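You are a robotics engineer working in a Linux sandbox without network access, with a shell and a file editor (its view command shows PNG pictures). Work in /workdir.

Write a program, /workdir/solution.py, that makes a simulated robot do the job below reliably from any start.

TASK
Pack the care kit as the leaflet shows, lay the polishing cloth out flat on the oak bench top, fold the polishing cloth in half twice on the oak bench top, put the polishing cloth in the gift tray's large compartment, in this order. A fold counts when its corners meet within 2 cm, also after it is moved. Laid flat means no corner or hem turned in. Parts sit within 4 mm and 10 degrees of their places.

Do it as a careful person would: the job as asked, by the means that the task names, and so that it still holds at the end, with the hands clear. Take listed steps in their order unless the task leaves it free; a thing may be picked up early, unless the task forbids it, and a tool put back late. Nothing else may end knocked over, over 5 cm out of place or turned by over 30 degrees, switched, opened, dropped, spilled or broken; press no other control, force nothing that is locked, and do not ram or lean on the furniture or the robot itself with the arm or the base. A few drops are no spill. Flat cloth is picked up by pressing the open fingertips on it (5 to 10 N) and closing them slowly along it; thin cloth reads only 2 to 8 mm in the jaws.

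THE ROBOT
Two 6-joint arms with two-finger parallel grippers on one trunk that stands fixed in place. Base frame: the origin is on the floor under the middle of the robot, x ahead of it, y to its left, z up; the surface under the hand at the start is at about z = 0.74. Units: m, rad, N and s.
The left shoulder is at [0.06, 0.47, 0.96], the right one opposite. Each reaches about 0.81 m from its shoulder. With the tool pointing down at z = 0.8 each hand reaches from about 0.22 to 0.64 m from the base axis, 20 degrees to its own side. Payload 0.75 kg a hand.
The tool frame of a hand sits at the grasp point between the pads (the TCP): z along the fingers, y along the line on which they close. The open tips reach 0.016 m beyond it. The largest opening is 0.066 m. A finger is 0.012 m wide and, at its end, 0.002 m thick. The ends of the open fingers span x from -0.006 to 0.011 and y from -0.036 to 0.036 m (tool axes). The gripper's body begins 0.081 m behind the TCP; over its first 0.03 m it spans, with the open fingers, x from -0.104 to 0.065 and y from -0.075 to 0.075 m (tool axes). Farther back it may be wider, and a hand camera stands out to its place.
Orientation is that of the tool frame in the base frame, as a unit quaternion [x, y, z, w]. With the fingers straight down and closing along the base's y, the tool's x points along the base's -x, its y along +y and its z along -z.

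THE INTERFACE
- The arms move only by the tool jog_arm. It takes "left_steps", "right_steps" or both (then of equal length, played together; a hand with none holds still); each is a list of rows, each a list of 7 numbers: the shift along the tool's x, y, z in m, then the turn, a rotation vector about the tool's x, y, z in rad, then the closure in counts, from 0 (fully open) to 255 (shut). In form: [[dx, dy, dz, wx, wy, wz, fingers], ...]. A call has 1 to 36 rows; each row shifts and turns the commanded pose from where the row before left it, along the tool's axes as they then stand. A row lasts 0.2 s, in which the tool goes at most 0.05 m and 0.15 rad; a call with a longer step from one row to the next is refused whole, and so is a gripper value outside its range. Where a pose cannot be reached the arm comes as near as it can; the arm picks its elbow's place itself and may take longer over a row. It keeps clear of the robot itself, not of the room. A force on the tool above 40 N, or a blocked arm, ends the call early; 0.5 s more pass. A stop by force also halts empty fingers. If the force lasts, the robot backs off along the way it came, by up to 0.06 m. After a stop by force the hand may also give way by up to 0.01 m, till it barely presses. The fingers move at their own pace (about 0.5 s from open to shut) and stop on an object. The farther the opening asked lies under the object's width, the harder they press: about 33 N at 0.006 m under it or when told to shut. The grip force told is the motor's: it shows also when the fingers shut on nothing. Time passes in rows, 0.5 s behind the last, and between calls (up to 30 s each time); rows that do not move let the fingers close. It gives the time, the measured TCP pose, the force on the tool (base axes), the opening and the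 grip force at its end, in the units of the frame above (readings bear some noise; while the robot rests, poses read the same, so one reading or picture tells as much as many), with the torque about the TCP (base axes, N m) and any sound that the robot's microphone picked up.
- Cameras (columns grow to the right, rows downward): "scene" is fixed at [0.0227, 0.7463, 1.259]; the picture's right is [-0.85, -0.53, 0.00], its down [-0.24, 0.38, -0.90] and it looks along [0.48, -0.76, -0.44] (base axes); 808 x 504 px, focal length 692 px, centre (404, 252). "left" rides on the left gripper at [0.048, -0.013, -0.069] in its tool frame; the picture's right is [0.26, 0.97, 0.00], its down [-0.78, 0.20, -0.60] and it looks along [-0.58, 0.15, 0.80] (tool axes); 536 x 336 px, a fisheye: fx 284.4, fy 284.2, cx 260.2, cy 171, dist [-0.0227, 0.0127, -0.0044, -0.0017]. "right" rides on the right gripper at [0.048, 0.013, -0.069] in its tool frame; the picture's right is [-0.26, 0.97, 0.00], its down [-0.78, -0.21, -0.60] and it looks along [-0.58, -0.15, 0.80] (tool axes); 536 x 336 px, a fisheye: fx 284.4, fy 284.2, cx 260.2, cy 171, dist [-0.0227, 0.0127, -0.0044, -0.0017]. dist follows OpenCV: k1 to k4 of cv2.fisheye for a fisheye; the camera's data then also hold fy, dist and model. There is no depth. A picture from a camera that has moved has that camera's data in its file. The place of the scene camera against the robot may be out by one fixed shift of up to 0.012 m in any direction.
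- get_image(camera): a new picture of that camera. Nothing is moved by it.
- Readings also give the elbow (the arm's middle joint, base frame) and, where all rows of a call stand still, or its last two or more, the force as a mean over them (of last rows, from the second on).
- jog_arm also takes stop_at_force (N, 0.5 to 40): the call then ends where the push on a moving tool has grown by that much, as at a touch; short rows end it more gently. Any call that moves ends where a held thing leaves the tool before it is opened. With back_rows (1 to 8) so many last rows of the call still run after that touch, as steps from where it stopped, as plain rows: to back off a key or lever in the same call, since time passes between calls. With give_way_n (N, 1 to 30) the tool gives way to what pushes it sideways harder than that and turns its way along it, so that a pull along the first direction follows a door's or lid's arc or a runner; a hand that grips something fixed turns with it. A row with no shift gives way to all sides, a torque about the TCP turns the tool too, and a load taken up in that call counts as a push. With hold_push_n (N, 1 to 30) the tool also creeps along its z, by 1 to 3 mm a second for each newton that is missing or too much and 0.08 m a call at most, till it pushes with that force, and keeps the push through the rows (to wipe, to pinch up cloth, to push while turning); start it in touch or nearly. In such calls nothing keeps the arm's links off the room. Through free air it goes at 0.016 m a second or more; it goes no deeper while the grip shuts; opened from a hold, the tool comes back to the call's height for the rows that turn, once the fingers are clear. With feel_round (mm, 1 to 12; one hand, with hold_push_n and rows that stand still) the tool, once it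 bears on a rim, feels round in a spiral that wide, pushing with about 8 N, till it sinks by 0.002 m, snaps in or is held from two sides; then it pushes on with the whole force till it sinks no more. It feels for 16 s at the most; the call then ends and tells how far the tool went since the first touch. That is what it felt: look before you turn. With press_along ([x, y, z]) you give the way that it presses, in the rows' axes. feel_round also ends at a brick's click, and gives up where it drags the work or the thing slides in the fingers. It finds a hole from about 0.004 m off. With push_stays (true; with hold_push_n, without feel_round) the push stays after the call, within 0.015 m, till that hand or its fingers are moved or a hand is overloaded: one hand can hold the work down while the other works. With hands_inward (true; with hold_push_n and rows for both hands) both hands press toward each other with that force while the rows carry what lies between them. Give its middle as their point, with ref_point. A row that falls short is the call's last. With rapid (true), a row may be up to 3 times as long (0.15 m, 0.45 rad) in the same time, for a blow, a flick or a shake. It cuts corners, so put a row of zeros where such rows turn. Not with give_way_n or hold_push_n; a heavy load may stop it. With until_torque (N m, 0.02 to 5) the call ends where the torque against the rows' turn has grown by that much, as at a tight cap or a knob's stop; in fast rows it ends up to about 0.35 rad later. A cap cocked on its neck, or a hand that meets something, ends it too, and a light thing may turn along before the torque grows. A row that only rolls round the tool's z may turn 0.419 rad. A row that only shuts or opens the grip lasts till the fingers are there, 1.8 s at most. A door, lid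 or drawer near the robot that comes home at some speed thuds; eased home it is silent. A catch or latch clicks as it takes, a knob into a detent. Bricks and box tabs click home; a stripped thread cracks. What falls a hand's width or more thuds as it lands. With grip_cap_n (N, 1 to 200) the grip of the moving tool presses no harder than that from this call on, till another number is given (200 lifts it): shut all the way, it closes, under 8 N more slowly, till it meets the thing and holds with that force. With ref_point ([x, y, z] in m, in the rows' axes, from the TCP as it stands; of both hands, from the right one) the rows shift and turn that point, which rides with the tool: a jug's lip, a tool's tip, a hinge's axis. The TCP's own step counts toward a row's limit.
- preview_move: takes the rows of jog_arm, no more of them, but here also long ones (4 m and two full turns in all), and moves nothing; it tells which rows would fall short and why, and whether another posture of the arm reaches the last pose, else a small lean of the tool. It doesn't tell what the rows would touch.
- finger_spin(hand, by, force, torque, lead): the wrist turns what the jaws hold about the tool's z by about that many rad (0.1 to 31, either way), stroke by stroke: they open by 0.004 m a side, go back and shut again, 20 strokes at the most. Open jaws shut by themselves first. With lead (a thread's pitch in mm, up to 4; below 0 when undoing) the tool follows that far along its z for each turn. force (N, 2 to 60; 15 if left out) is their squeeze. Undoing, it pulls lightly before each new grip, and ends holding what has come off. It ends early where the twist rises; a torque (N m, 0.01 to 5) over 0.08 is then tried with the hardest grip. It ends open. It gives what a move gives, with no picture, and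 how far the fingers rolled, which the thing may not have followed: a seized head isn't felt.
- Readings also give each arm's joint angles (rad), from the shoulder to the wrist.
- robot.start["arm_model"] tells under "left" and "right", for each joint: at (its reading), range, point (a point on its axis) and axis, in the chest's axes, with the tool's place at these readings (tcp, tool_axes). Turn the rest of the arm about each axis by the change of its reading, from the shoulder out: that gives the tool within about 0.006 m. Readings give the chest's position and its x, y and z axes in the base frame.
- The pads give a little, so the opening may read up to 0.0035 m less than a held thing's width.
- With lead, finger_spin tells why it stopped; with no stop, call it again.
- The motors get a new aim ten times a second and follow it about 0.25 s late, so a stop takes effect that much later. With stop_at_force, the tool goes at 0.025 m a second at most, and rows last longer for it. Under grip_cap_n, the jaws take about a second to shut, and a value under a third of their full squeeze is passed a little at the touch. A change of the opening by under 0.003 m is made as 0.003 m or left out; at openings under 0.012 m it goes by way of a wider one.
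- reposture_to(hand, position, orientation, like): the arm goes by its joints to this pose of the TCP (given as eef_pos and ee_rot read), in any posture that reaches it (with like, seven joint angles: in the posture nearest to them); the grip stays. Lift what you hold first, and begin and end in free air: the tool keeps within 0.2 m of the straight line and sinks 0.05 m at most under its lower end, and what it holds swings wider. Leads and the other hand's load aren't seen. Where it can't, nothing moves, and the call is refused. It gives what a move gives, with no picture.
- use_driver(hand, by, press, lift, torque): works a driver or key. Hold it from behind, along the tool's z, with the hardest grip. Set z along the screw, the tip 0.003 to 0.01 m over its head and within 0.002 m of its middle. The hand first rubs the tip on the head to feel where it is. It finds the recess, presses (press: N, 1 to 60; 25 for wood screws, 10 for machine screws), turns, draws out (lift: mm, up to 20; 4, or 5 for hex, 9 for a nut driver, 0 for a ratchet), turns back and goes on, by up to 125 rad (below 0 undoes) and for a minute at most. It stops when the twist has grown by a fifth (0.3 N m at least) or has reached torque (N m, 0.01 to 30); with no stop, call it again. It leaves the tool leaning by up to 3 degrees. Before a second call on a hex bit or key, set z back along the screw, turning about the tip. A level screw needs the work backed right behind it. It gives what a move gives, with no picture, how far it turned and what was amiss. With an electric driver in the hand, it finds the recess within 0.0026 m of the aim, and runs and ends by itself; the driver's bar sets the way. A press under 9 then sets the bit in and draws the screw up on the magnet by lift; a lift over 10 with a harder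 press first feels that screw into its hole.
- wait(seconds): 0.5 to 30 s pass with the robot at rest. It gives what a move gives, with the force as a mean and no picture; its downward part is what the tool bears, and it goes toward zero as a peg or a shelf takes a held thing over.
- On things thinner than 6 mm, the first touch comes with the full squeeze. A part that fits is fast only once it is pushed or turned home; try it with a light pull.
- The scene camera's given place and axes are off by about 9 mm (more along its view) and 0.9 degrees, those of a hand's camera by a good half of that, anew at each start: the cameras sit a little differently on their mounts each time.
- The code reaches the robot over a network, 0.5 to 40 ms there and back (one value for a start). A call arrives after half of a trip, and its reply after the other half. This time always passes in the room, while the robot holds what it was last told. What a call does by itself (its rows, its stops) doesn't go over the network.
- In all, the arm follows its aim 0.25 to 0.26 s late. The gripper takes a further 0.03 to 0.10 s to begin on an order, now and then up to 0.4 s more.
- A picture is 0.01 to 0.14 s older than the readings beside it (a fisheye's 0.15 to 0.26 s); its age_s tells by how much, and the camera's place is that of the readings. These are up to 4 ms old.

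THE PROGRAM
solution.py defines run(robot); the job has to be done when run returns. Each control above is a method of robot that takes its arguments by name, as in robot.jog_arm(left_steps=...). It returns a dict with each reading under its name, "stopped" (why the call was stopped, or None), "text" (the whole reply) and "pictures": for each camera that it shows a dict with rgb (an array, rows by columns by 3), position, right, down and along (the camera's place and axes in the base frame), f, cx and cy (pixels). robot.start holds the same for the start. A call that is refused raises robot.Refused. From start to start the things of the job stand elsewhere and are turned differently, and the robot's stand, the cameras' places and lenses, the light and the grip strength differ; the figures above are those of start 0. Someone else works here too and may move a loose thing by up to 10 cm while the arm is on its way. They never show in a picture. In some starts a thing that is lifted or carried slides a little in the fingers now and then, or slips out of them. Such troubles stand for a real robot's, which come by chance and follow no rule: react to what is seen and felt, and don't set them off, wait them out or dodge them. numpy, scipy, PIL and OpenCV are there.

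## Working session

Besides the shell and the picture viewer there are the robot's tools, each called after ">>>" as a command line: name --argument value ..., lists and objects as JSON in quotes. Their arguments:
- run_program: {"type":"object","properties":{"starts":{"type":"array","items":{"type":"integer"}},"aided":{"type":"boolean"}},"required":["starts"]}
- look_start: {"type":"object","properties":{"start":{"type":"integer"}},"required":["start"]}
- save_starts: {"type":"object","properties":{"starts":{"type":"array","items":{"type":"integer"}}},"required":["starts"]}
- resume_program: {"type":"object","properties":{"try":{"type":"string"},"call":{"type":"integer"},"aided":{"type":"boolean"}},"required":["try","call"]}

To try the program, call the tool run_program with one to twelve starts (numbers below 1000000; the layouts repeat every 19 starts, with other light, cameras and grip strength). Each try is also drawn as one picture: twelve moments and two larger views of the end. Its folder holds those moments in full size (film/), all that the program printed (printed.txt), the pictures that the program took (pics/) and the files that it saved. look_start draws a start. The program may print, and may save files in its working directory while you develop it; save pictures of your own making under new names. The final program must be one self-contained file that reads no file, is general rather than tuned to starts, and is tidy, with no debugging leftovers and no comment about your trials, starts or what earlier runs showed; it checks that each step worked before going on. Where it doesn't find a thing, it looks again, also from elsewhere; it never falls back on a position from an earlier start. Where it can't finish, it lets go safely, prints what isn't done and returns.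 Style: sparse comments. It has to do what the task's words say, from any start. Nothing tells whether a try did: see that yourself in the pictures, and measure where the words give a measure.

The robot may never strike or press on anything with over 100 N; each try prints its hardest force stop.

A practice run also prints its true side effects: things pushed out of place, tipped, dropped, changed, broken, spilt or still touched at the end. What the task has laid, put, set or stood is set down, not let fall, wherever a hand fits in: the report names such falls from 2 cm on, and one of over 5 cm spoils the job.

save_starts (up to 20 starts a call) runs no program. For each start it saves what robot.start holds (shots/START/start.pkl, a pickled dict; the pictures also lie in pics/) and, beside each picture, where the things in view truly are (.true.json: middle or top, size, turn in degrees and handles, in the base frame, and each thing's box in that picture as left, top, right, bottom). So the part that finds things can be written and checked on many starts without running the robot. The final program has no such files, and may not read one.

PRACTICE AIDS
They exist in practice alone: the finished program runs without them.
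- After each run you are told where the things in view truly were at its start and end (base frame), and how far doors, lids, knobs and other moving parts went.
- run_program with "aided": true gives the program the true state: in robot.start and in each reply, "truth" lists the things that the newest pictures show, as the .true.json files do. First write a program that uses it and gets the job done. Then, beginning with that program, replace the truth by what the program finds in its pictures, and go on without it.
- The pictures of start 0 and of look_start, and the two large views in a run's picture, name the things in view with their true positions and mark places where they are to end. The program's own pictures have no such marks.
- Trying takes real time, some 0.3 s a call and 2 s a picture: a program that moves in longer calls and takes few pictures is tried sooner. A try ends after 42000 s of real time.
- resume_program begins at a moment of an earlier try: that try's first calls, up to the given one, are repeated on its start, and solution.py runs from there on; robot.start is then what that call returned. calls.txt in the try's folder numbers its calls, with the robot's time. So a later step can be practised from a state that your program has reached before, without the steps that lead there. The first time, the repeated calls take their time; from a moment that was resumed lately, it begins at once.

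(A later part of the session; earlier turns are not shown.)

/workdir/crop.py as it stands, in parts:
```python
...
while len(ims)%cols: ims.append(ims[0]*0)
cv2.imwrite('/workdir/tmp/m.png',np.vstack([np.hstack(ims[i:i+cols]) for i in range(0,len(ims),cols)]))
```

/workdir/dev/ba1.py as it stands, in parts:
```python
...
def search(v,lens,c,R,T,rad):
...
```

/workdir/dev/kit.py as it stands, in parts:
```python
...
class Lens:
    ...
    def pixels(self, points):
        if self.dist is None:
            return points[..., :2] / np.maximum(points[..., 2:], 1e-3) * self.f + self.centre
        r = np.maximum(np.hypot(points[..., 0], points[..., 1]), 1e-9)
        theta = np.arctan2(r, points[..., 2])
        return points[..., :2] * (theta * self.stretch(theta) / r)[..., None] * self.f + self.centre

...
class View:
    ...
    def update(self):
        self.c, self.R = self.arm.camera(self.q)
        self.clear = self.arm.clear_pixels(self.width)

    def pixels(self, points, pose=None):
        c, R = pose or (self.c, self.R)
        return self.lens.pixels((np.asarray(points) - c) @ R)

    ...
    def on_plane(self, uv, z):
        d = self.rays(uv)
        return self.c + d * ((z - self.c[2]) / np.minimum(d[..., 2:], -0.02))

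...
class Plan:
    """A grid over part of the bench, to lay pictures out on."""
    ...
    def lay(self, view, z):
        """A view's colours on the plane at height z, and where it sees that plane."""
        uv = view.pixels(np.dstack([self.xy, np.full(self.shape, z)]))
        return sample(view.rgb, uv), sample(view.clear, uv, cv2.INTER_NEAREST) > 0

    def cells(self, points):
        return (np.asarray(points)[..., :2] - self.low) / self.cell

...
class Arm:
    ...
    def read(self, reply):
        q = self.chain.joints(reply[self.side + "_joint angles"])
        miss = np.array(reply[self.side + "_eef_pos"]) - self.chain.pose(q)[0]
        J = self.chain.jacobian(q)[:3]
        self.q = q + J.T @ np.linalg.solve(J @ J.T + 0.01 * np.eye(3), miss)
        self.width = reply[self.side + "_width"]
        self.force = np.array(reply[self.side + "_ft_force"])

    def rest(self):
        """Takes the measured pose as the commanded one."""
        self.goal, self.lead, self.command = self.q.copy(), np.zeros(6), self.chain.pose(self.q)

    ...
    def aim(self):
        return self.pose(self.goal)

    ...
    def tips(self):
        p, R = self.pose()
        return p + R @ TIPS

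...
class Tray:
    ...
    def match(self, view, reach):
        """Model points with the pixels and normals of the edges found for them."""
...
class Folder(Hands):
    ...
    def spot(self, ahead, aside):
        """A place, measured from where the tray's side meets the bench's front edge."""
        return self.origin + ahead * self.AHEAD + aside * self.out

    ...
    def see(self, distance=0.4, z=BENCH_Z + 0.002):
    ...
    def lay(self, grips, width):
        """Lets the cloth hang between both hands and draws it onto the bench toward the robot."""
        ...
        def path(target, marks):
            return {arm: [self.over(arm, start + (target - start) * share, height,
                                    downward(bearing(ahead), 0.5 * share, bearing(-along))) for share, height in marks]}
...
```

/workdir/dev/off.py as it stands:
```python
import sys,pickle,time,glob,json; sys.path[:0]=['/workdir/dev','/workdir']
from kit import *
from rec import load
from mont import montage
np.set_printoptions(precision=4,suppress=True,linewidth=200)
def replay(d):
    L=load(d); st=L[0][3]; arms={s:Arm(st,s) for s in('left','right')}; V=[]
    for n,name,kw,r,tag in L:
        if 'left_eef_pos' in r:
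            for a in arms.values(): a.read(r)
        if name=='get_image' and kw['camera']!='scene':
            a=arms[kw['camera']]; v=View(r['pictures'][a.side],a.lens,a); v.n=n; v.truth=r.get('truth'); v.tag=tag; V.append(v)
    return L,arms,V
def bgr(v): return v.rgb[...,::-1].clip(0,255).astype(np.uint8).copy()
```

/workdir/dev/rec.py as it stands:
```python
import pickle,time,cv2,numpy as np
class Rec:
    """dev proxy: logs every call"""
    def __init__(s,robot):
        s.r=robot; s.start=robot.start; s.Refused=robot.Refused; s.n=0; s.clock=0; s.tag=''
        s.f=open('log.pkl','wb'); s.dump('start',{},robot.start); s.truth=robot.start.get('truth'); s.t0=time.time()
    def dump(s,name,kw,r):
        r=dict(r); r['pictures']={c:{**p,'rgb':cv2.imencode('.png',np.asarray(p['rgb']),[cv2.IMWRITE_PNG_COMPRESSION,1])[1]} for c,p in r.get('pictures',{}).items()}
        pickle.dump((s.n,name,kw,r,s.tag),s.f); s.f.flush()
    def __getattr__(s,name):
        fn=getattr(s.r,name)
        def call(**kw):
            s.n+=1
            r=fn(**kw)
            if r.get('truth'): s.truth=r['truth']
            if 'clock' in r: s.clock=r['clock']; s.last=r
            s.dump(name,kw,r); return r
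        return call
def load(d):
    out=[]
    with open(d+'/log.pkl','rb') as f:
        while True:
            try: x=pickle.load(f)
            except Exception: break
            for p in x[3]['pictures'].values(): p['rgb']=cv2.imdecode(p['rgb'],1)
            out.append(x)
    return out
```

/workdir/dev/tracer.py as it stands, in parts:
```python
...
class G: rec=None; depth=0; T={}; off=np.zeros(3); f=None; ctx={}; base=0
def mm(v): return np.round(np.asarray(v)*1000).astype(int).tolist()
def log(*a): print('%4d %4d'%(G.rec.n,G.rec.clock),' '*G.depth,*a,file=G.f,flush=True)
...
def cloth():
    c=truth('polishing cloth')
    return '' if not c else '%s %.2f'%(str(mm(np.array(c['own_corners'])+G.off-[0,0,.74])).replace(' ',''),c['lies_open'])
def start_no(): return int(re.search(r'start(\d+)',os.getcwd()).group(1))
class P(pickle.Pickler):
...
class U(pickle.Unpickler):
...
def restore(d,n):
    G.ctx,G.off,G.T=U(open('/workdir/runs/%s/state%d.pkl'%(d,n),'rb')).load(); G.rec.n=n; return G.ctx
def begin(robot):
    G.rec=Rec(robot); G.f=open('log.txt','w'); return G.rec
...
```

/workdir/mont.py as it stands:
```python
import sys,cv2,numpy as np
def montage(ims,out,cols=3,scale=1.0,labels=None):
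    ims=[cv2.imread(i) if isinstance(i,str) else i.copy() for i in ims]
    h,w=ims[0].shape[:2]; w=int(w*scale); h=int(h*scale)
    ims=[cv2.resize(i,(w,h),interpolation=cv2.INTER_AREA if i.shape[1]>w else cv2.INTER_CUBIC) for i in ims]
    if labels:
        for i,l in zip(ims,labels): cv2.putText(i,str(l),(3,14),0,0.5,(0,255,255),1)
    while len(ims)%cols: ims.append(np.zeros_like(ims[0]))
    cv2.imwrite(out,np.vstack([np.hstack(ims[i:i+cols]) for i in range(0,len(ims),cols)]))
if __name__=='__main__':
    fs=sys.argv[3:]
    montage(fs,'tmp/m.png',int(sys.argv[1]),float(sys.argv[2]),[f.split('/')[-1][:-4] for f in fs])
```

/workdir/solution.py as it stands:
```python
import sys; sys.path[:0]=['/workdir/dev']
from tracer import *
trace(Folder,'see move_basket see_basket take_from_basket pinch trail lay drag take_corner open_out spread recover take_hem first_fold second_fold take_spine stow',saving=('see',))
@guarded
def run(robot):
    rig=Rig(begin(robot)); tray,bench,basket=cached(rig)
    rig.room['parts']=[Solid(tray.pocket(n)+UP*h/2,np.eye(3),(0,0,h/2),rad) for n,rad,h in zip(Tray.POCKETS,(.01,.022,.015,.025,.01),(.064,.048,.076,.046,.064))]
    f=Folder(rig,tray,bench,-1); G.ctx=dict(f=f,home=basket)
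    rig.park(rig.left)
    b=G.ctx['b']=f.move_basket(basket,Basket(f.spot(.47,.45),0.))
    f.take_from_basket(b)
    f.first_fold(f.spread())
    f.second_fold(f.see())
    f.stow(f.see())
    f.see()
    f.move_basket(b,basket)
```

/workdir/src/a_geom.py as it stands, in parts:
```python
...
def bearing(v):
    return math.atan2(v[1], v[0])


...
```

```bash
cd /workdir && for d in runs/035_*; do echo $d; cut -c1-230 $d/log.txt | head -40; done
```

```text
runs/035_start1
   5    9   see_basket@1  [575, -382] -28 w65.9/65.9 [[696,-345,41],[529,-274,5],[453,-414,5],[624,-477,7]] 0.41
   8   16     near right basket -3
  15   30   see_basket@11  [726, -471] -0 w65.9/65.9 [[813,-385,41],[633,-399,5],[630,-560,5],[811,-535,6]] 0.41
  15   30  move_basket@1  [726, -471] -0 w65.9/65.9 [[813,-385,41],[633,-399,5],[630,-560,5],[811,-535,6]] 0.41
  19   44   pinch@18 right True w65.9/8.4 [[813,-384,39],[633,-386,5],[630,-560,5],[811,-535,6]] 0.41
  20   46      stopped stopped in row 6 (right hand): the held thing left the tool; the commanded pose is now the measured 
  20   46   trail@19 RAISED Stopped('stopped in row 6 (right hand): the held thing left the tool; the commanded pose is now the measured o
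  20   46  take_from_basket@15 RAISED Stopped('stopped in row 6 (right hand): the held thing left the tool; the commanded pose is now the measured o
  20   46  EXC Stopped('stopped in row 6 (right hand): the held thing left the tool; the commanded pose is now the measured one') [('run', 11), ('take_from_basket', 1240), ('trail', 1250), ('move', 561), ('follow', 68), ('follow',
runs/035_start17
   5    8   see_basket@1  [514, -340] -12 w66.0/66.0 [[625,-268,41],[445,-248,5],[412,-404,5],[594,-415,7]] 0.40
   8   15     near right basket -3
  15   30   see_basket@11  [722, -475] -0 w66.0/66.0 [[817,-381,38],[637,-399,5],[638,-562,5],[818,-533,6]] 0.41
  15   30  move_basket@1  [722, -475] -0 w66.0/66.0 [[817,-381,38],[637,-399,5],[638,-562,5],[818,-533,6]] 0.41
  19   49   pinch@18 right True w66.0/7.0 [[808,-380,37],[637,-398,5],[638,-562,5],[818,-533,5]] 0.41
  24   70   trail@19   w66.0/40.0 [[256,-58,18],[356,-270,1],[467,-290,2],[399,-192,1]] 0.46
  24   70  take_from_basket@15   w66.0/40.0 [[256,-58,18],[356,-270,1],[467,-290,2],[399,-192,1]] 0.46
  32   82   see@24  share 0.43 c[358, -188] short 131 (288,-279 a1.9 s0.7) (258,-57 a1.1 s0.9) (314,-58 a2.5 s0.0) (467,-213 a1.9 s0.4) (461,-287 a1.6 s1.0) w66.0/66.0 [[256,-58,18],[356,-270,1],[467,-290,2],[399,-192,1]] 0.46
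  37   94     pinch@36 right True w66.0/2.0 [[257,-58,19],[374,-262,1],[471,-284,18],[399,-192,1]] 0.42
  37   94    take_corner@32 right  w66.0/2.0 [[257,-58,19],[374,-262,1],[471,-284,18],[399,-192,1]] 0.42
  42  112    trail@37   w66.0/40.0 [[578,-351,20],[392,-278,1],[322,-82,1],[396,-306,1]] 0.52
  42  112   open_out@32   w66.0/40.0 [[578,-351,20],[392,-278,1],[322,-82,1],[396,-306,1]] 0.52
  48  123   see@42  share 0.47 c[413, -258] short 114 (372,-349 a2.3 s0.1) (326,-84 a0.6 s0.1) (579,-362 a0.9 s0.6) w66.0/66.0 [[578,-351,20],[392,-278,1],[322,-82,1],[396,-306,1]] 0.52
  53  140     pinch@52 right True w66.0/7.5 [[543,-339,23],[392,-278,1],[322,-83,1],[396,-306,1]] 0.50
  53  140    take_corner@48 right  w66.0/7.5 [[543,-339,23],[392,-278,1],[322,-83,1],[396,-306,1]] 0.50
  58  159    trail@53   w66.0/40.0 [[307,-118,24],[429,-257,2],[443,-455,9],[417,-253,1]] 0.44
  58  159   open_out@48   w66.0/40.0 [[307,-118,24],[429,-257,2],[443,-455,9],[417,-253,1]] 0.44
  64  170   see@58  share 0.40 c[404, -288] short 146 (317,-98 a0.3 s0.0) (485,-272 a2.4 s0.0) (436,-451 a1.4 s1.0) w66.0/66.0 [[307,-118,24],[429,-257,2],[443,-455,9],[417,-253,1]] 0.44
  69  188     pinch@68 right True w66.0/2.2 [[313,-118,27],[429,-258,2],[446,-454,19],[417,-252,1]] 0.39
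  69  188    take_corner@64 right  w66.0/2.2 [[313,-118,27],[429,-258,2],[446,-454,19],[417,-252,1]] 0.39
  74  206    trail@69   w66.0/40.5 [[519,-390,23],[410,-297,1],[321,-83,1],[418,-269,1]] 0.42
  74  206   open_out@64   w66.0/40.5 [[519,-390,23],[410,-297,1],[321,-83,1],[418,-269,1]] 0.42
  80  217   see@74  share 0.37 c[411, -260] short 121 (421,-383 a2.2 s0.1) (326,-84 a1.0 s0.6) (521,-393 a1.0 s0.7) w66.0/66.0 [[519,-390,23],[410,-297,1],[321,-83,1],[418,-269,1]] 0.42
  85  229     pinch@84 right False w66.0/26.0 [[515,-373,26],[410,-297,1],[321,-83,1],[418,-269,1]] 0.41
  92  241     pinch@91 right True w66.0/3.5 [[506,-379,24],[410,-297,1],[321,-83,1],[418,-269,1]] 0.37
  92  241    take_corner@80 right  w66.0/3.5 [[506,-379,24],[410,-297,1],[321,-83,1],[418,-269,1]] 0.37
  97  259    trail@92   w66.0/39.5 [[306,-97,25],[416,-263,1],[451,-433,1],[395,-244,12]] 0.48
  97  259   open_out@80   w66.0/39.5 [[306,-97,25],[416,-263,1],[451,-433,1],[395,-244,12]] 0.48
 105  273   see@97  share 0.43 c[402, -278] short 141 (372,-399 a2.3 s0.1) (305,-95 a0.4 s0.0) (500,-332 a2.1 s0.2) (445,-430 a1.4 s1.0) w66.0/65.5 [[306,-97,25],[416,-263,1],[451,-433,1],[395,-244,12]] 0.48
 110  285     pinch@109 right True w66.0/2.0 [[309,-97,25],[416,-264,1],[458,-429,20],[395,-245,9]] 0.41
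 110  285    take_corner@105 right  w66.0/2.0 [[309,-97,25],[416,-264,1],[458,-429,20],[395,-245,9]] 0.41
 115  303    trail@110   w66.0/39.8 [[494,-407,26],[426,-279,1],[312,-88,9],[391,-284,20]] 0.46
 115  303   open_out@105   w66.0/39.8 [[494,-407,26],[426,-279,1],[312,-88,9],[391,-284,20]] 0.46
 121  314   see@115  share 0.41 c[412, -275] short 118 (395,-391 a2.2 s0.2) (326,-96 a0.7 s0.1) (512,-348 a2.4 s0.0) (496,-415 a1.0 s0.6) w66.0/65.8 [[494,-407,26],[426,-279,1],[312,-88,9],[391,-284,20]] 0.46
 126  327     pinch@125 right True w66.0/3.0 [[485,-392,28],[426,-279,1],[324,-85,12],[393,-286,22]] 0.42
 126  327    take_corner@121 right  w66.0/3.0 [[485,-392,28],[426,-279,1],[324,-85,12],[393,-286,22]] 0.42
 131  346    trail@126   w66.0/39.8 [[317,-100,28],[414,-260,9],[469,-425,10],[433,-255,2]] 0.51
 131  346   open_out@121   w66.0/39.8 [[317,-100,28],[414,-260,9],[469,-425,10],[433,-255,2]] 0.51
 137  357   see@131  share 0.46 c[412, -267] short 146 (310,-79 a0.3 s0.0) (504,-251 a2.3 s0.1) (464,-423 a1.4 s1.0) w66.0/65.8 [[317,-100,28],[414,-260,9],[469,-425,10],[433,-255,2]] 0.51
 142  370     pinch@141 right True w66.0/2.0 [[320,-101,29],[412,-261,8],[464,-422,30],[433,-255,1]] 0.46
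runs/035_start6
   5    9   see_basket@1  [522, -374] 2 w65.9/65.9 [[606,-282,41],[427,-306,5],[433,-466,5],[612,-431,7]] 0.40
   8   16     near right basket -3
  10   20     near right basket -3
  15   28   see_basket@11  [664, -473] -0 w65.9/65.5 [[750,-386,40],[570,-402,5],[570,-564,5],[750,-536,6]] 0.41
  15   28  move_basket@1  [664, -473] -0 w65.9/65.5 [[750,-386,40],[570,-402,5],[570,-564,5],[750,-536,6]] 0.41
  19   46   pinch@18 right True w65.9/5.5 [[749,-383,41],[570,-400,5],[570,-564,5],[750,-535,5]] 0.41
  24   62   trail@19   w65.9/39.8 [[269,-129,1],[248,-243,4],[284,-348,11],[384,-202,2]] 0.34
  24   62  take_from_basket@15   w65.9/39.8 [[269,-129,1],[248,-243,4],[284,-348,11],[384,-202,2]] 0.34
  30   71   see@24  share 0.32 c[302, -191] short 135 (286,-339 a0.8 s0.3) (232,-95 a2.2 s0.2) (264,-58 a1.2 s1.0) (401,-167 a1.5 s1.0) w65.9/65.5 [[269,-129,1],[248,-243,4],[284,-348,11],[384,-202,2]] 0.34
  35   85     pinch@34 right True w65.9/7.4 [[270,-129,1],[248,-243,4],[306,-343,7],[377,-176,1]] 0.33
  35   85    take_corner@30 right  w65.9/7.4 [[270,-129,1],[248,-243,4],[306,-343,7],[377,-176,1]] 0.33
  40  105    trail@35   w65.9/40.2 [[401,-266,1],[351,-393,20],[353,-216,1],[257,-87,1]] 0.52
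  40  105   open_out@30   w65.9/40.2 [[401,-266,1],[351,-393,20],[353,-216,1],[257,-87,1]] 0.52
  46  116   see@40  share 0.49 c[324, -231] short 112 (280,-350 a2.3 s0.0) (228,-79 a0.7 s0.2) (421,-206 a2.3 s0.1) (354,-390 a1.6 s1.0) w65.9/65.9 [[401,-266,1],[351,-393,20],[353,-216,1],[257,-87,1]] 0.52
  51  128     pinch@50 right True w65.9/2.3 [[398,-283,1],[355,-382,28],[355,-224,1],[259,-87,1]] 0.48
  51  128    take_corner@46 right  w65.9/2.3 [[398,-283,1],[355,-382,28],[355,-224,1],[259,-87,1]] 0.48
  56  146    trail@51   w65.9/39.8 [[280,-271,9],[268,-70,1],[306,-277,1],[497,-311,2]] 0.51
  56  146   open_out@46   w65.9/39.8 [[280,-271,9],[268,-70,1],[306,-277,1],[497,-311,2]] 0.51
  62  157   see@56  share 0.47 c[347, -242] short 112 (263,-72 a0.6 s0.1) (476,-256 a2.3 s0.0) (496,-319 a1.5 s1.0) w65.9/65.5 [[280,-271,9],[268,-70,1],[306,-277,1],[497,-311,2]] 0.51
  67  176     pinch@66 right True w65.9/7.4 [[280,-272,4],[268,-70,1],[306,-277,1],[467,-302,35]] 0.48
  67  176    take_corner@62 right  w65.9/7.4 [[280,-272,4],[268,-70,1],[306,-277,1],[467,-302,35]] 0.48
  72  194    trail@67   w65.9/39.8 [[432,-268,1],[339,-432,8],[379,-213,4],[226,-108,8]] 0.52
  72  194   open_out@62   w65.9/39.8 [[432,-268,1],[339,-432,8],[379,-213,4],[226,-108,8]] 0.52
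  78  205   see@72  share 0.49 c[337, -249] short 105 (340,-429 a1.0 s0.7) (298,-390 a2.4 s0.0) (229,-101 a1.3 s1.0) (413,-179 a2.3 s0.1) w65.9/65.9 [[432,-268,1],[339,-432,8],[379,-213,4],[226,-108,8]] 0.52
  83  216     pinch@82 right True w65.9/15.6 [[432,-268,1],[339,-427,21],[380,-213,3],[226,-110,7]] 0.50
  83  216    take_corner@78 right  w65.9/15.6 [[432,-268,1],[339,-427,21],[380,-213,3],[226,-110,7]] 0.50
  88  234    trail@83   w65.9/39.8 [[313,-305,1],[260,-82,9],[307,-328,1],[522,-319,4]] 0.58
  88  234   open_out@78   w65.9/39.8 [[313,-305,1],[260,-82,9],[307,-328,1],[522,-319,4]] 0.58
  94  245   see@88  share 0.54 c[357, -248] short 112 (288,-339 a2.1 s0.2) (261,-79 a0.3 s0.0) (521,-323 a1.3 s1.0) w65.9/65.9 [[313,-305,1],[260,-82,9],[307,-328,1],[522,-319,4]] 0.58
  99  262     pinch@98 right True w65.9/9.0 [[316,-307,1],[256,-86,2],[310,-331,1],[495,-319,28]] 0.56
  99  262    take_corner@94 right  w65.9/9.0 [[316,-307,1],[256,-86,2],[310,-331,1],[495,-319,28]] 0.56
 101  268       stopped stopped in row 10 (right hand): the held thing left the tool; the commanded pose is now the measured
 101  268    trail@99 RAISED Stopped('stopped in row 10 (right hand): the held thing left the tool; the commanded pose is now the measured 
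 101  268   open_out@94 RAISED Stopped('stopped in row 10 (right hand): the held thing left the tool; the commanded pose is now the measured 
 101  268   recover@101   w65.9/0.0 [[576,-371,1],[445,-409,1],[580,-325,18],[564,-327,5]] 0.20
 107  277   see@101  share 0.20 c[520, -380] short 139 (518,-445 a2.1 s0.2) (449,-403 a2.3 s0.1) (432,-339 a1.6 s1.0) (563,-330 a2.5 s0.0) (591,-351 a2.4 s0.0) (578,-442 a2.0 s0.3) w65.9/65.9 [[576,-371,1],[445,-409,1],[580,-325,1
 112  291     pinch@111 right True w65.9/3.9 [[574,-368,1],[453,-376,10],[577,-323,11],[559,-325,1]] 0.16
 112  291    take_corner@107 right  w65.9/3.9 [[574,-368,1],[453,-376,10],[577,-323,11],[559,-325,1]] 0.16
 117  306    trail@112   w65.9/39.8 [[360,-179,3],[301,-158,1],[289,-284,7],[318,-145,1]] 0.29
 117  306   open_out@107   w65.9/39.8 [[360,-179,3],[301,-158,1],[289,-284,7],[318,-145,1]] 0.29
```

```bash
cd /workdir && cat > dev/sees.py <<'E'
"""sees.py run first count [which] : plan views of the cloth at each see"""
from off import *
import re
d=glob.glob('/workdir/runs/'+sys.argv[1])[0]; a,n=int(sys.argv[2]),int(sys.argv[3]); k=int(re.search(r'start(\d+)',d).group(1))
L,arms,V=replay(d)
import tracer
ctx=tracer.U(open(sorted(glob.glob(d+'/state*.pkl'))[0],'rb')).load(); off=ctx[1]; f=ctx[0]['f']
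for x in f.rig.arms: arms[x.side].errors=x.errors
ims=[];lab=[]; plan=Plan(f.spot(-.05,.5)[:2],f.spot(.4,-.03)[:2],.00125)
for l in open(d+'/log.txt'):
    m=re.match(r'\s*(\d+)\s+\d+\s+see@(\d+)',l)
    if m and int(m.group(2))>=a and len(ims)<n:
        v=[v for v in V if int(m.group(2))<v.n<=int(m.group(1))][1]; v.update()
        c,s=plan.lay(v,.742); im=(255*(c.clip(0,255)/255)**.7)[...,::-1].astype(np.uint8).copy()
        for t in v.truth or []:
            if t['name']=='polishing cloth':
                for i,p in enumerate(t['own_corners']): cv2.circle(im,tuple(plan.cells(v.on_plane(v.pixels(p+off),.742)).astype(int).tolist()),4,[(0,0,255),(0,255,0),(255,255,0),(0,255,255)][i],1)
        ims.append(np.ascontiguousarray(im.transpose(1,0,2)[::-1,::-1])); lab.append(m.group(2))
montage(ims,'/workdir/tmp/m.png',4,1,lab)
E
python3 dev/sees.py 035_start17 0 8; cp tmp/m.png tmp/m1.png; python3 dev/sees.py 035_start6 0 8; grep -n "lay@\|drag@" -B3 -A2 runs/035_start6/log.txt runs/035_start17/log.txt | cut -c20-260 | head -40
```

```text
.txt-55- 166  433    take_corner@161 right  w3.5/7.0 [[249,-102,9],[407,-251,1],[404,-394,4],[376,-206,23]] 0.40
.txt-56- 170  448       near left trunk 2
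.txt-57- 170  448       near right trunk 3
.txt:58: 171  450    lay@166   w39.8/40.2 [[206,-91,1],[228,-333,3],[370,-376,2],[387,-105,14]] 0.65
.txt-59- 171  450   open_out@155   w39.8/40.2 [[206,-91,1],[228,-333,3],[370,-376,2],[387,-105,14]] 0.65
.txt-60- 178  462   see@171  share 0.63 c[297, -224] short 72 (212,-333 a2.2 s0.2) (209,-72 a0.6 s0.1) (393,-103 a1.5 s1.0) (370,-371 a1.4 s1.0) w39.8/65.9 [[206,-91,1],[228,-333,3],[370,-376,2],[387,-105,14]] 0.65
.txt:61: 183  473    drag@178 right  w39.8/11.3 [[186,-90,0],[240,-326,3],[389,-310,1],[284,-69,14]] 0.54
.txt-62- 183  473   open_out@178   w39.8/11.3 [[186,-90,0],[240,-326,3],[389,-310,1],[284,-69,14]] 0.54
.txt-63- 191  485   see@183  share 0.51 c[271, -213] short 88 (216,-326 a1.8 s0.8) (190,-281 a2.7 s0.0) (190,-76 a0.9 s0.4) (285,-68 a1.6 s1.0) (388,-307 a1.5 s1.0) w39.8/65.9 [[186,-90,0],[240,-326,3],[389,-310,1],[284,-69,14]] 0.54

.txt-66- 201  514     pinch@200 right True w7.8/2.3 [[184,-90,-2],[266,-315,3],[395,-289,16],[271,-101,29]] 0.42
.txt-67- 201  514    take_corner@196 right  w7.8/2.3 [[184,-90,-2],[266,-315,3],[395,-289,16],[271,-101,29]] 0.42
.txt-68- 204  527       near left trunk 2
.txt:69: 205  528    lay@201   w39.8/40.2 [[413,-87,1],[398,-347,2],[200,-362,8],[259,-111,10]] 0.67
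.txt-70- 205  528   open_out@191   w39.8/40.2 [[413,-87,1],[398,-347,2],[200,-362,8],[259,-111,10]] 0.67
.txt-71- 212  541   see@205  share 0.64 c[309, -217] short 52 (202,-355 a0.7 s0.2) (222,-98 a1.7 s1.0) (421,-87 a1.3 s1.0) (395,-346 a1.2 s0.9) w39.8/65.9 [[413,-87,1],[398,-347,2],[200,-362,8],[259,-111,10]] 0.67
.txt:72: 217  551    drag@212 right  w39.8/11.7 [[410,-88,1],[398,-346,1],[178,-340,12],[276,-101,8]] 0.73
.txt-73- 217  551   open_out@212   w39.8/11.7 [[410,-88,1],[398,-346,1],[178,-340,12],[276,-101,8]] 0.73
.txt-74- 223  560   see@217  share 0.70 c[304, -215] short 67 (179,-334 a1.4 s1.0) (239,-75 a1.7 s1.0) (422,-78 a1.1 s0.9) (396,-344 a1.3 s0.9) w39.8/65.9 [[410,-88,1],[398,-346,1],[178,-340,12],[276,-101,8]] 0.73

.txt-83- 249  621     pinch@248 right True w2.7/2.7 [[399,-81,12],[383,-327,25],[157,-305,-49],[283,-108,3]] 0.65
.txt-84- 249  621    take_corner@244 right  w2.7/2.7 [[399,-81,12],[383,-327,25],[157,-305,-49],[283,-108,3]] 0.65
.txt-85- 252  634       near right trunk -5
.txt:86: 253  635    lay@249   w39.8/40.6 [[204,-85,18],[208,-338,6],[374,-379,1],[400,-108,11]] 0.69
.txt-87- 253  635   open_out@239   w39.8/40.6 [[204,-85,18],[208,-338,6],[374,-379,1],[400,-108,11]] 0.69
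.txt-88- 260  648   see@253  share 0.66 c[300, -227] short 61 (206,-334 a2.0 s0.4) (208,-79 a0.6 s0.1) (399,-101 a1.3 s1.0) (374,-375 a1.5 s1.0) w39.8/65.9 [[204,-85,18],[208,-338,6],[374,-379,1],[400,-108,11]] 0.69
.txt:89: 265  659    drag@260 right  w39.8/12.5 [[174,-84,16],[221,-338,3],[392,-313,1],[296,-70,13]] 0.57
.txt-90- 265  659   open_out@260   w39.8/12.5 [[174,-84,16],[221,-338,3],[392,-313,1],[296,-70,13]] 0.57
.txt-91- 273  670   see@265  share 0.53 c[273, -215] short 85 (216,-336 a2.1 s0.3) (190,-300 a2.7 s0.0) (185,-84 a1.2 s1.0) (295,-71 a1.7 s1.0) (389,-310 a1.5 s1.0) w39.8/65.5 [[174,-84,16],[221,-338,3],[392,-313,1],[296,-70,13]] 0.57

.txt-94- 283  695     pinch@282 right True w2.7/2.3 [[173,-84,16],[251,-332,2],[387,-296,8],[293,-83,13]] 0.47
.txt-95- 283  695    take_corner@278 right  w2.7/2.3 [[173,-84,16],[251,-332,2],[387,-296,8],[293,-83,13]] 0.47
.txt-96- 286  709       near left trunk 3
.txt:97: 287  710    lay@283   w39.8/40.2 [[377,-52,1],[406,-314,2],[235,-325,1],[212,-86,5]] 0.63
.txt-98- 287  710   open_out@273   w39.8/40.2 [[377,-52,1],[406,-314,2],[235,-325,1],[212,-86,5]] 0.63
.txt-99- 294  723   see@287  share 0.60 c[300, -192] short 60 (234,-329 a1.7 s0.6) (206,-83 a1.8 s0.9) (385,-51 a1.3 s1.0) (404,-314 a1.0 s0.5) w39.8/65.9 [[377,-52,1],[406,-314,2],[235,-325,1],[212,-86,5]] 0.63
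.txt:100: 299  736    drag@294 right  w39.8/11.7 [[376,-53,1],[406,-314,2],[231,-321,1],[240,-82,10]] 0.58
.txt-101- 299  736   open_out@294   w39.8/11.7 [[376,-53,1],[406,-314,2],[231,-321,1],[240,-82,10]] 0.58
.txt-102- 305  745   see@299  share 0.55 c[308, -194] short 88 (234,-319 a2.2 s0.1) (243,-76 a2.3 s0.1) (275,-61 a2.8 s0.0) (387,-55 a1.2 s1.0) (404,-313 a1.1 s0.7) w39.8/65.9 [[376,-53,1],[406,-314,2],[231,-321,1],[240,-82,10]] 0.58
```

View /workdir/tmp/m1.png

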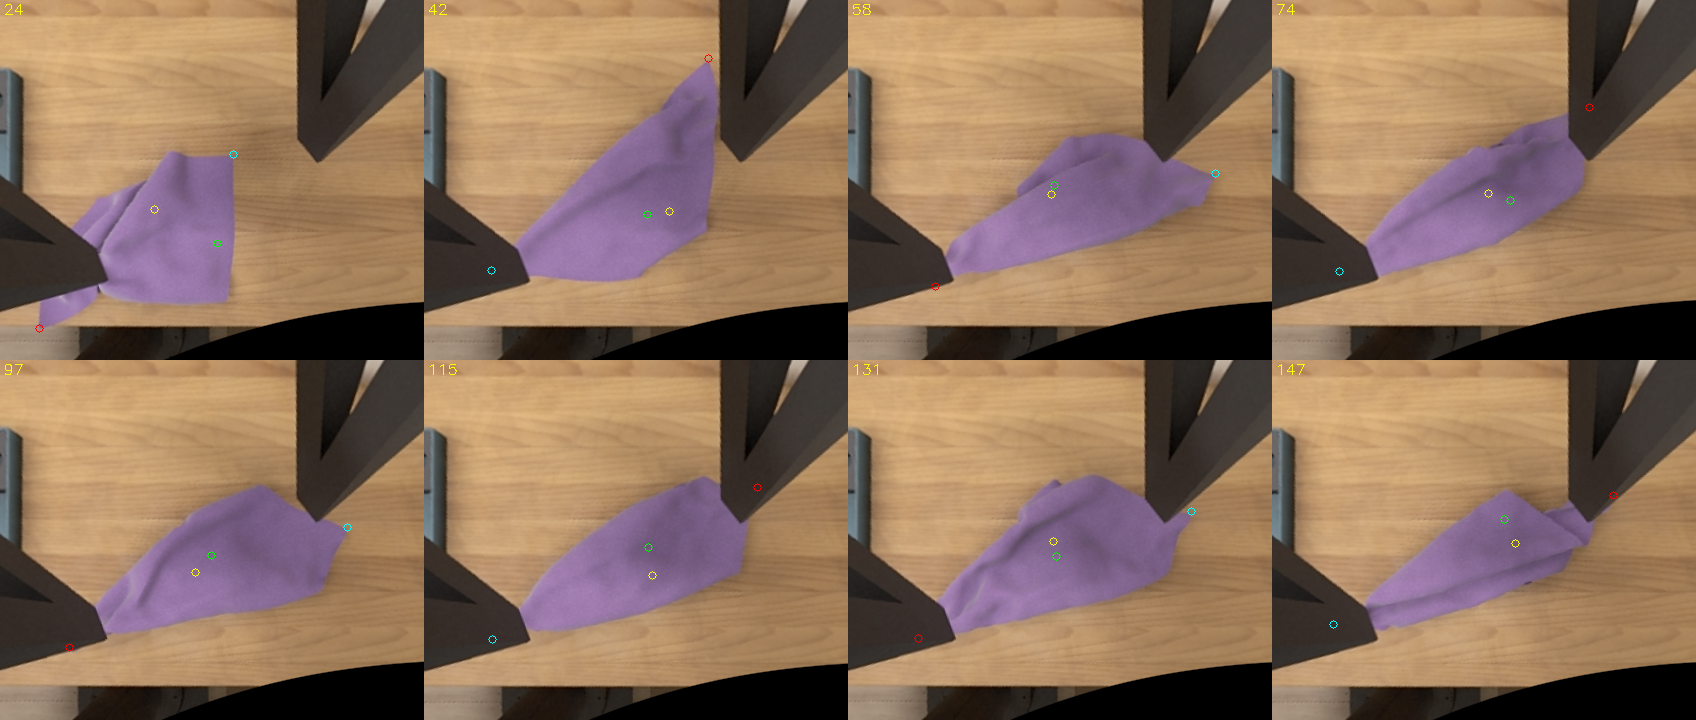

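```bash
cd /workdir && python3 dev/sees.py 035_start6 140 12; grep -n "see@" runs/035_start6/log.txt | sed -n 8,12p | cut -c1-260; grep stopped runs/035_start*/log.txt | cut -c1-150
```

```text
46: 139  359   see@133  share 0.33 c[339, -227] short 128 (349,-322 a2.2 s0.0) (265,-244 a2.4 s0.0) (249,-79 a0.4 s0.0) (455,-293 a2.3 s0.1) (455,-336 a0.8 s0.3) w65.9/65.9 [[464,-330,2],[291,-227,1],[245,-77,8],[359,-277,1]] 0.37
51: 155  402   see@149  share 0.39 c[333, -251] short 131 (326,-375 a2.2 s0.1) (252,-82 a0.6 s0.1) (420,-247 a1.8 s0.8) (420,-327 a2.4 s0.0) (402,-395 a1.4 s0.9) w65.9/65.9 [[234,-96,7],[407,-256,1],[402,-398,4],[389,-212,16]] 0.43
60: 178  462   see@171  share 0.63 c[297, -224] short 72 (212,-333 a2.2 s0.2) (209,-72 a0.6 s0.1) (393,-103 a1.5 s1.0) (370,-371 a1.4 s1.0) w39.8/65.9 [[206,-91,1],[228,-333,3],[370,-376,2],[387,-105,14]] 0.65
63: 191  485   see@183  share 0.51 c[271, -213] short 88 (216,-326 a1.8 s0.8) (190,-281 a2.7 s0.0) (190,-76 a0.9 s0.4) (285,-68 a1.6 s1.0) (388,-307 a1.5 s1.0) w39.8/65.9 [[186,-90,0],[240,-326,3],[389,-310,1],[284,-69,14]] 0.54
71: 212  541   see@205  share 0.64 c[309, -217] short 52 (202,-355 a0.7 s0.2) (222,-98 a1.7 s1.0) (421,-87 a1.3 s1.0) (395,-346 a1.2 s0.9) w39.8/65.9 [[413,-87,1],[398,-347,2],[200,-362,8],[259,-111,10]] 0.67
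runs/035_start1/log.txt:  20   46      stopped stopped in row 6 (right hand): the held thing left the tool; the commanded pose is now the measured 
runs/035_start1/log.txt:  20   46   trail@19 RAISED Stopped('stopped in row 6 (right hand): the held thing left the tool; the commanded pose is now th
runs/035_start1/log.txt:  20   46  take_from_basket@15 RAISED Stopped('stopped in row 6 (right hand): the held thing left the tool; the commanded pose
runs/035_start1/log.txt:  20   46  EXC Stopped('stopped in row 6 (right hand): the held thing left the tool; the commanded pose is now the measured on
runs/035_start6/log.txt: 101  268       stopped stopped in row 10 (right hand): the held thing left the tool; the commanded pose is now the measured
runs/035_start6/log.txt: 101  268    trail@99 RAISED Stopped('stopped in row 10 (right hand): the held thing left the tool; the commanded pose is now 
runs/035_start6/log.txt: 101  268   open_out@94 RAISED Stopped('stopped in row 10 (right hand): the held thing left the tool; the commanded pose is no
```

View /workdir/tmp/m.png

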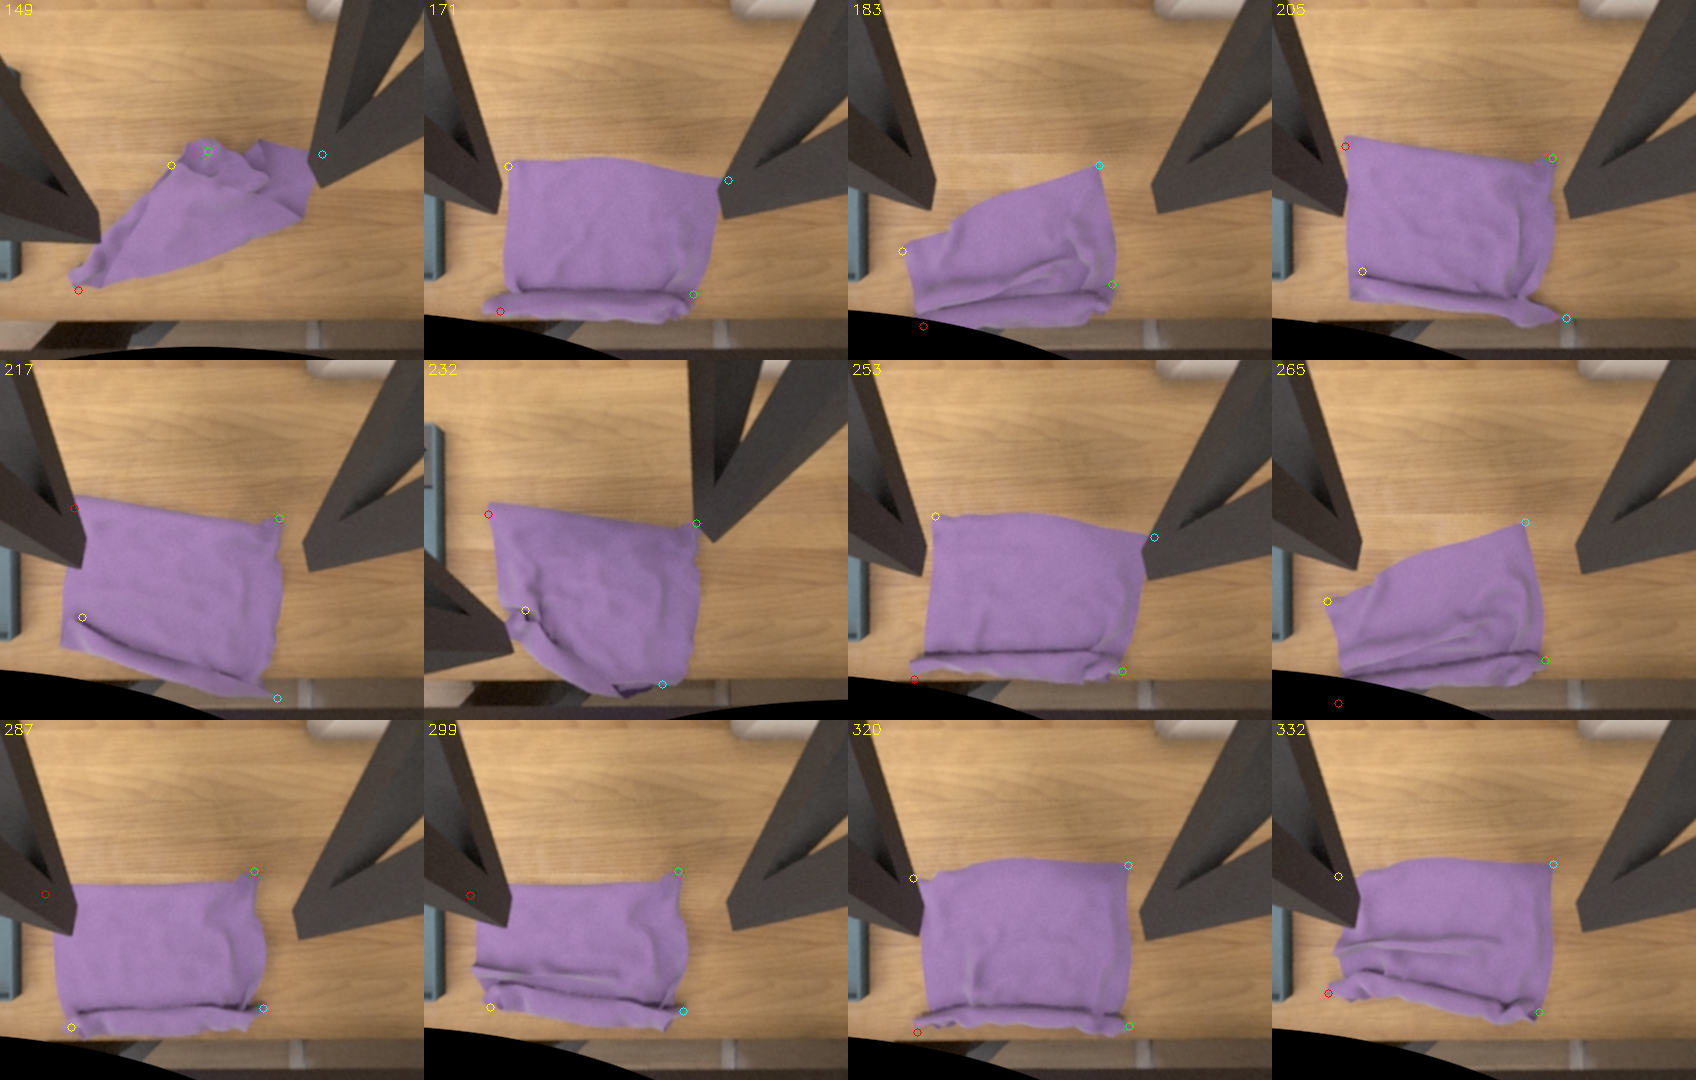

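```bash
cd /workdir && for r in 015 016 017; do echo == $r; cat runs/${r}_start0/solution.py | tail -n +3; cut -c1-200 runs/${r}_start0/log.txt | tail -12; done 2>/dev/null | head -120; python3 - <<'E'
import sys; sys.path[:0]=['dev']
from rec import load
for n,name,kw,r,tag in load('runs/035_start6'):
    if 165<=n<=171 or 200<=n<=205:
        c=[t for t in r.get('truth',[]) if t['name']=='polishing cloth']
        print(n,r.get('left_eef_pos'),r.get('right_eef_pos'),c and c[0]['own_corners'])
E
```

```text
== 015
@guarded
def run(robot):
    e=Exp(robot,'flat2'); rig=e.rig; L,A=rig.arms
    out=np.array([-1.,0,0])
    for y,op,inside in((-.275,.03,.022),(-.21,.03,.012),(-.15,.045,.035),(-.10,.03,.02),(-.24,.03,.017),(-.18,.03,.008)):
        R=downward(math.pi/2); xy=np.array([.31,y,0])
        rig.follow({A:[A.solve(*tip_pose(xy,.06,R))]},opening=OPEN,still=1)
        xy=hem(rig,A,xy,out)+out*(op/2-inside)
        pinch(e,{A:(xy,R)},op,hover=.04); e.pics('right')
        soft(rig.move,{A:[tip_pose(xy+[.01,0,0],.03,R)]},.1); e.pics('right'); e.show('up')
        soft(rig.move,{A:[tip_pose(xy-[.005,0,0],.005,R)]},.1); rig.grip([A],op,2)
        soft(rig.move,{A:[tip_pose(xy,.05,R)]},.1)
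    e.overview((.39,-.17))
  pinch right t 3.5 dz -0.0001 w 0.0016 g 32.7 f [-0.5 -0.9 10.6]
10 18 up [ 295  204 1037] w0.066 f1.8 [ 322 -273  771] w0.0016 f-9.9 [[298, -30, 746], [321, -302, 784], [532, -306, 741], [569, -40, 751]] 0.94 0.784
  pinch right t 3.1 dz 0.0002 w 0.0 g 20.2 f [ 3.6  3.2 11.5]
22 39 up [ 295  204 1037] w0.066 f2.5 [ 307 -208  771] w0.0 f-8.6 [[290, -28, 746], [280, -301, 747], [537, -312, 742], [558, -41, 751]] 0.97 0.759
  pinch right t 3.3 dz -0.0001 w 0.0023 g 21.1 f [-4.1 -6.5  9.4]
34 59 up [ 295  204 1037] w0.066 f2.7 [ 317 -150  769] w0.0023 f-8.5 [[269, -44, 743], [268, -288, 745], [543, -311, 741], [543, -37, 751]] 0.93 0.781
== 016
@guarded
def run(robot):
    e=Exp(robot,'flat2*'); rig=e.rig; L,A=rig.arms
    rig.grip([A],.03); rig.move({A:[(at(A.aim()[0],.82),A.aim()[1])]})
    C=e.corners(); p=C[3]+[-.035,-.035,0]
    drag(e,{A:(p,p+[.04,-.0,0],downward(0.5))})
    C=e.corners(); p=C[2]+[-.035,.035,0]
    drag(e,{A:(p,p+[.03,-.01,0],downward(0.5))})
    closeups(e)
    e.overview((.39,-.17)); e.show('flat'); e.save('flat3')
== 017
@guarded
def run(robot):
    e=Exp(robot,'flat2*'); rig=e.rig; L,A=rig.arms
    rig.grip([A],.03); rig.move({A:[(at(A.aim()[0],.82),A.aim()[1])]})
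    C=e.corners(); p=C[3]+[-.035,-.035,0]
    drag(e,{A:(p,p+[.04,-.0,0],downward(0.7,.4))})
    C=e.corners(); p=C[2]+[-.035,.035,0]
    drag(e,{A:(p,p+[.03,-.01,0],downward(0.5))})
    closeups(e)
    e.overview((.39,-.17)); e.show('flat'); e.save('flat3')
7 15 dragged [ 295  204 1037] w0.066 f0.0 [533 -55 746] w0.0096 f8.5 [[296, -13, 742], [275, -271, 746], [550, -304, 741], [568, -28, 751]] 0.99 0.756
12 29 dragged [ 295  204 1037] w0.066 f0.7 [ 547 -275  743] w0.0095 f8.4 [[305, -31, 748], [308, -297, 746], [584, -308, 741], [573, -32, 751]] 0.99 0.753
24 49 flat [ 298  201 1033] w0.066 f-5.6 [ 361 -189 1057] w0.0659 f5.2 [[308, -31, 748], [307, -297, 746], [582, -312, 741], [578, -36, 751]] 0.98 0.753
saved flat3 24
165 [0.2507, -0.1103, 0.7618] [0.3938, -0.2571, 0.7577] [[0.251, -0.102, 0.749], [0.406, -0.237, 0.741], [0.406, -0.394, 0.744], [0.38, -0.198, 0.751]]
166 [0.251, -0.1106, 0.7618] [0.3935, -0.2555, 0.7577] [[0.251, -0.102, 0.749], [0.409, -0.251, 0.741], [0.406, -0.394, 0.744], [0.378, -0.206, 0.763]]
167 [0.4793, -0.0942, 1.0747] [0.4959, -0.3114, 1.0747] [[0.479, -0.101, 1.06], [0.49, -0.331, 1.046], [0.48, -0.347, 0.874], [0.515, -0.09, 0.897]]
168 [0.5, -0.0939, 1.0717] [0.5157, -0.3111, 1.0729] [[0.5, -0.101, 1.057], [0.509, -0.331, 1.044], [0.501, -0.348, 0.872], [0.537, -0.094, 0.893]]
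169 [0.2207, -0.1074, 0.7742] [0.2276, -0.3222, 0.7684] [[0.219, -0.1, 0.763], [0.216, -0.335, 0.741], [0.375, -0.376, 0.742], [0.387, -0.105, 0.754]]
170 [0.2242, -0.0993, 0.763] [0.2261, -0.3266, 0.7662] [[0.219, -0.095, 0.752], [0.233, -0.334, 0.743], [0.373, -0.376, 0.742], [0.389, -0.105, 0.754]]
171 [0.2246, -0.0949, 0.8226] [0.2208, -0.3306, 0.837] [[0.208, -0.091, 0.741], [0.23, -0.333, 0.743], [0.372, -0.376, 0.742], [0.389, -0.105, 0.754]]
200 [0.2768, -0.0982, 0.7606] [0.3627, -0.2846, 0.7577] [[0.187, -0.089, 0.739], [0.247, -0.323, 0.743], [0.394, -0.295, 0.741], [0.273, -0.101, 0.769]]
201 [0.2769, -0.0984, 0.7607] [0.3639, -0.2819, 0.7574] [[0.186, -0.09, 0.738], [0.268, -0.315, 0.743], [0.397, -0.289, 0.756], [0.273, -0.101, 0.769]]
202 [0.5061, -0.0872, 1.0692] [0.5225, -0.323, 1.0702] [[0.498, -0.094, 0.835], [0.52, -0.348, 0.864], [0.501, -0.35, 1.071], [0.523, -0.098, 1.077]]
203 [0.2174, -0.1012, 0.7651] [0.2248, -0.3269, 0.7681] [[0.416, -0.087, 0.741], [0.4, -0.347, 0.741], [0.203, -0.351, 0.768], [0.237, -0.107, 0.764]]
204 [0.2176, -0.1026, 0.7644] [0.2246, -0.3272, 0.7669] [[0.415, -0.087, 0.741], [0.4, -0.347, 0.741], [0.205, -0.352, 0.762], [0.262, -0.112, 0.749]]
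205 [0.2201, -0.0984, 0.8222] [0.2209, -0.3278, 0.8378] [[0.415, -0.087, 0.741], [0.4, -0.347, 0.742], [0.202, -0.362, 0.748], [0.261, -0.111, 0.75]]
```

```bash
cd /workdir && cat >> dev/tracer.py <<'E'
def resume(robot,d,n,call=None):
    begin(robot); c=restore(d,n); rig=c['f'].rig
    if call:
        G.rec.n=call
        for a in rig.arms: a.read(robot.start); a.rest(); a.opening=0 if a.width<.02 else a.width
    return c
def pic(*cs):
    for c in cs or ['scene']: G.rec.get_image(camera=c)
    log('pic',*[mm(a.tips()-[0,0,.74]) for a in G.ctx['f'].rig.arms],cloth())
def stepwise(rig,*cs):
    mv=rig.move
    def move(paths,*a,**k):
        for i in range(len(next(iter(paths.values())))):
            mv({x:p[i:i+1] for x,p in paths.items()},*a,**k); pic(*cs)
    rig.move=move
E
cat > solution.py <<'E'
import sys; sys.path[:0]=['/workdir/dev']
from tracer import *
@guarded
def run(robot):
    f=resume(robot,'035_start6',232,249)['f']; rig=f.rig
    pic(); stepwise(rig)
    f.lay({a:(bearing(-a.aim()[1][:,0]),0) for a in rig.arms},.234)
E
grep -n "249\|244" runs/035_start6/log.txt | head -5 | cut -c1-200
```

```text
24:  78  205   see@72  share 0.49 c[337, -249] short 105 (340,-429 a1.0 s0.7) (298,-390 a2.4 s0.0) (229,-101 a1.3 s1.0) (413,-179 a2.3 s0.1) w65.9/65.9 [[432,-268,1],[339,-432,8],[379,-213,4],[226,-10
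46: 139  359   see@133  share 0.33 c[339, -227] short 128 (349,-322 a2.2 s0.0) (265,-244 a2.4 s0.0) (249,-79 a0.4 s0.0) (455,-293 a2.3 s0.1) (455,-336 a0.8 s0.3) w65.9/65.9 [[464,-330,2],[291,-227,1],
52: 161  415     pinch@160 left True w3.5/65.9 [[249,-102,9],[404,-237,1],[404,-394,4],[379,-198,16]] 0.42
53: 161  415    take_corner@155 left  w3.5/65.9 [[249,-102,9],[404,-237,1],[404,-394,4],[379,-198,16]] 0.42
54: 166  433     pinch@165 right True w3.5/7.0 [[249,-102,9],[407,-251,1],[404,-394,4],[376,-206,23]] 0.40
```

>>> resume_program --try "035_start6" --call 249 --aided true

```text
start 6: the program ran to its end; ended at 647 s after 24 calls; force stops 2, the hardest at 40 N; side effects: care basket was pushed out of place; care cloth is still touched; picture: runs/036_start6/film.png
truly, at the start (base frame, m): silver dip jar middle [0.398, 0.268, 0.772], turned -91.0 degrees; gem wash bottle middle [0.582, 0.235, 0.757], turned -102.0 degrees; rouge stick middle [0.452, 0.318, 0.772], turned 114.0 degrees; polish stick middle [0.323, 0.208, 0.768], turned 129.0 degrees; buffing block middle [0.283, 0.32, 0.768], turned -52.0 degrees; polishing cloth middle [0.525, -0.379, 0.759], its own corners [[0.608, -0.282, 0.781], [0.429, -0.306, 0.745], [0.435, -0.466, 0.745], [0.614, -0.431, 0.747]], 40% lying open; oak bench top top [0.595, 0.085, 0.74], turned -90.0 degrees; gift tray's large compartment top [0.346, 0.085, 0.745], turned -90.0 degrees; gift tray middle [0.38, 0.085, 0.753], turned -90.0 degrees; care goods board middle [0.394, 0.268, 0.744], turned -91.0 degrees; care kit leaflet middle [0.736, 0.131, 0.873], turned -79.0 degrees; small basket middle [0.522, -0.378, 0.77], turned -88.0 degrees
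truly, at the end (base frame, m): silver dip jar middle [0.398, 0.268, 0.772], turned -91.0 degrees; gem wash bottle middle [0.582, 0.235, 0.757], turned -102.0 degrees; rouge stick middle [0.452, 0.318, 0.772], turned 114.0 degrees; polish stick middle [0.323, 0.208, 0.768], turned 129.0 degrees; buffing block middle [0.283, 0.32, 0.768], turned -52.0 degrees; polishing cloth middle [0.291, -0.229, 0.758], its own corners [[0.212, -0.09, 0.798], [0.223, -0.334, 0.811], [0.39, -0.38, 0.741], [0.41, -0.108, 0.751]], 67% lying open; oak bench top top [0.595, 0.085, 0.74], turned -90.0 degrees; gift tray's large compartment top [0.346, 0.085, 0.745], turned -90.0 degrees; gift tray middle [0.38, 0.085, 0.753], turned -90.0 degrees; care goods board middle [0.394, 0.268, 0.744], turned -91.0 degrees
```

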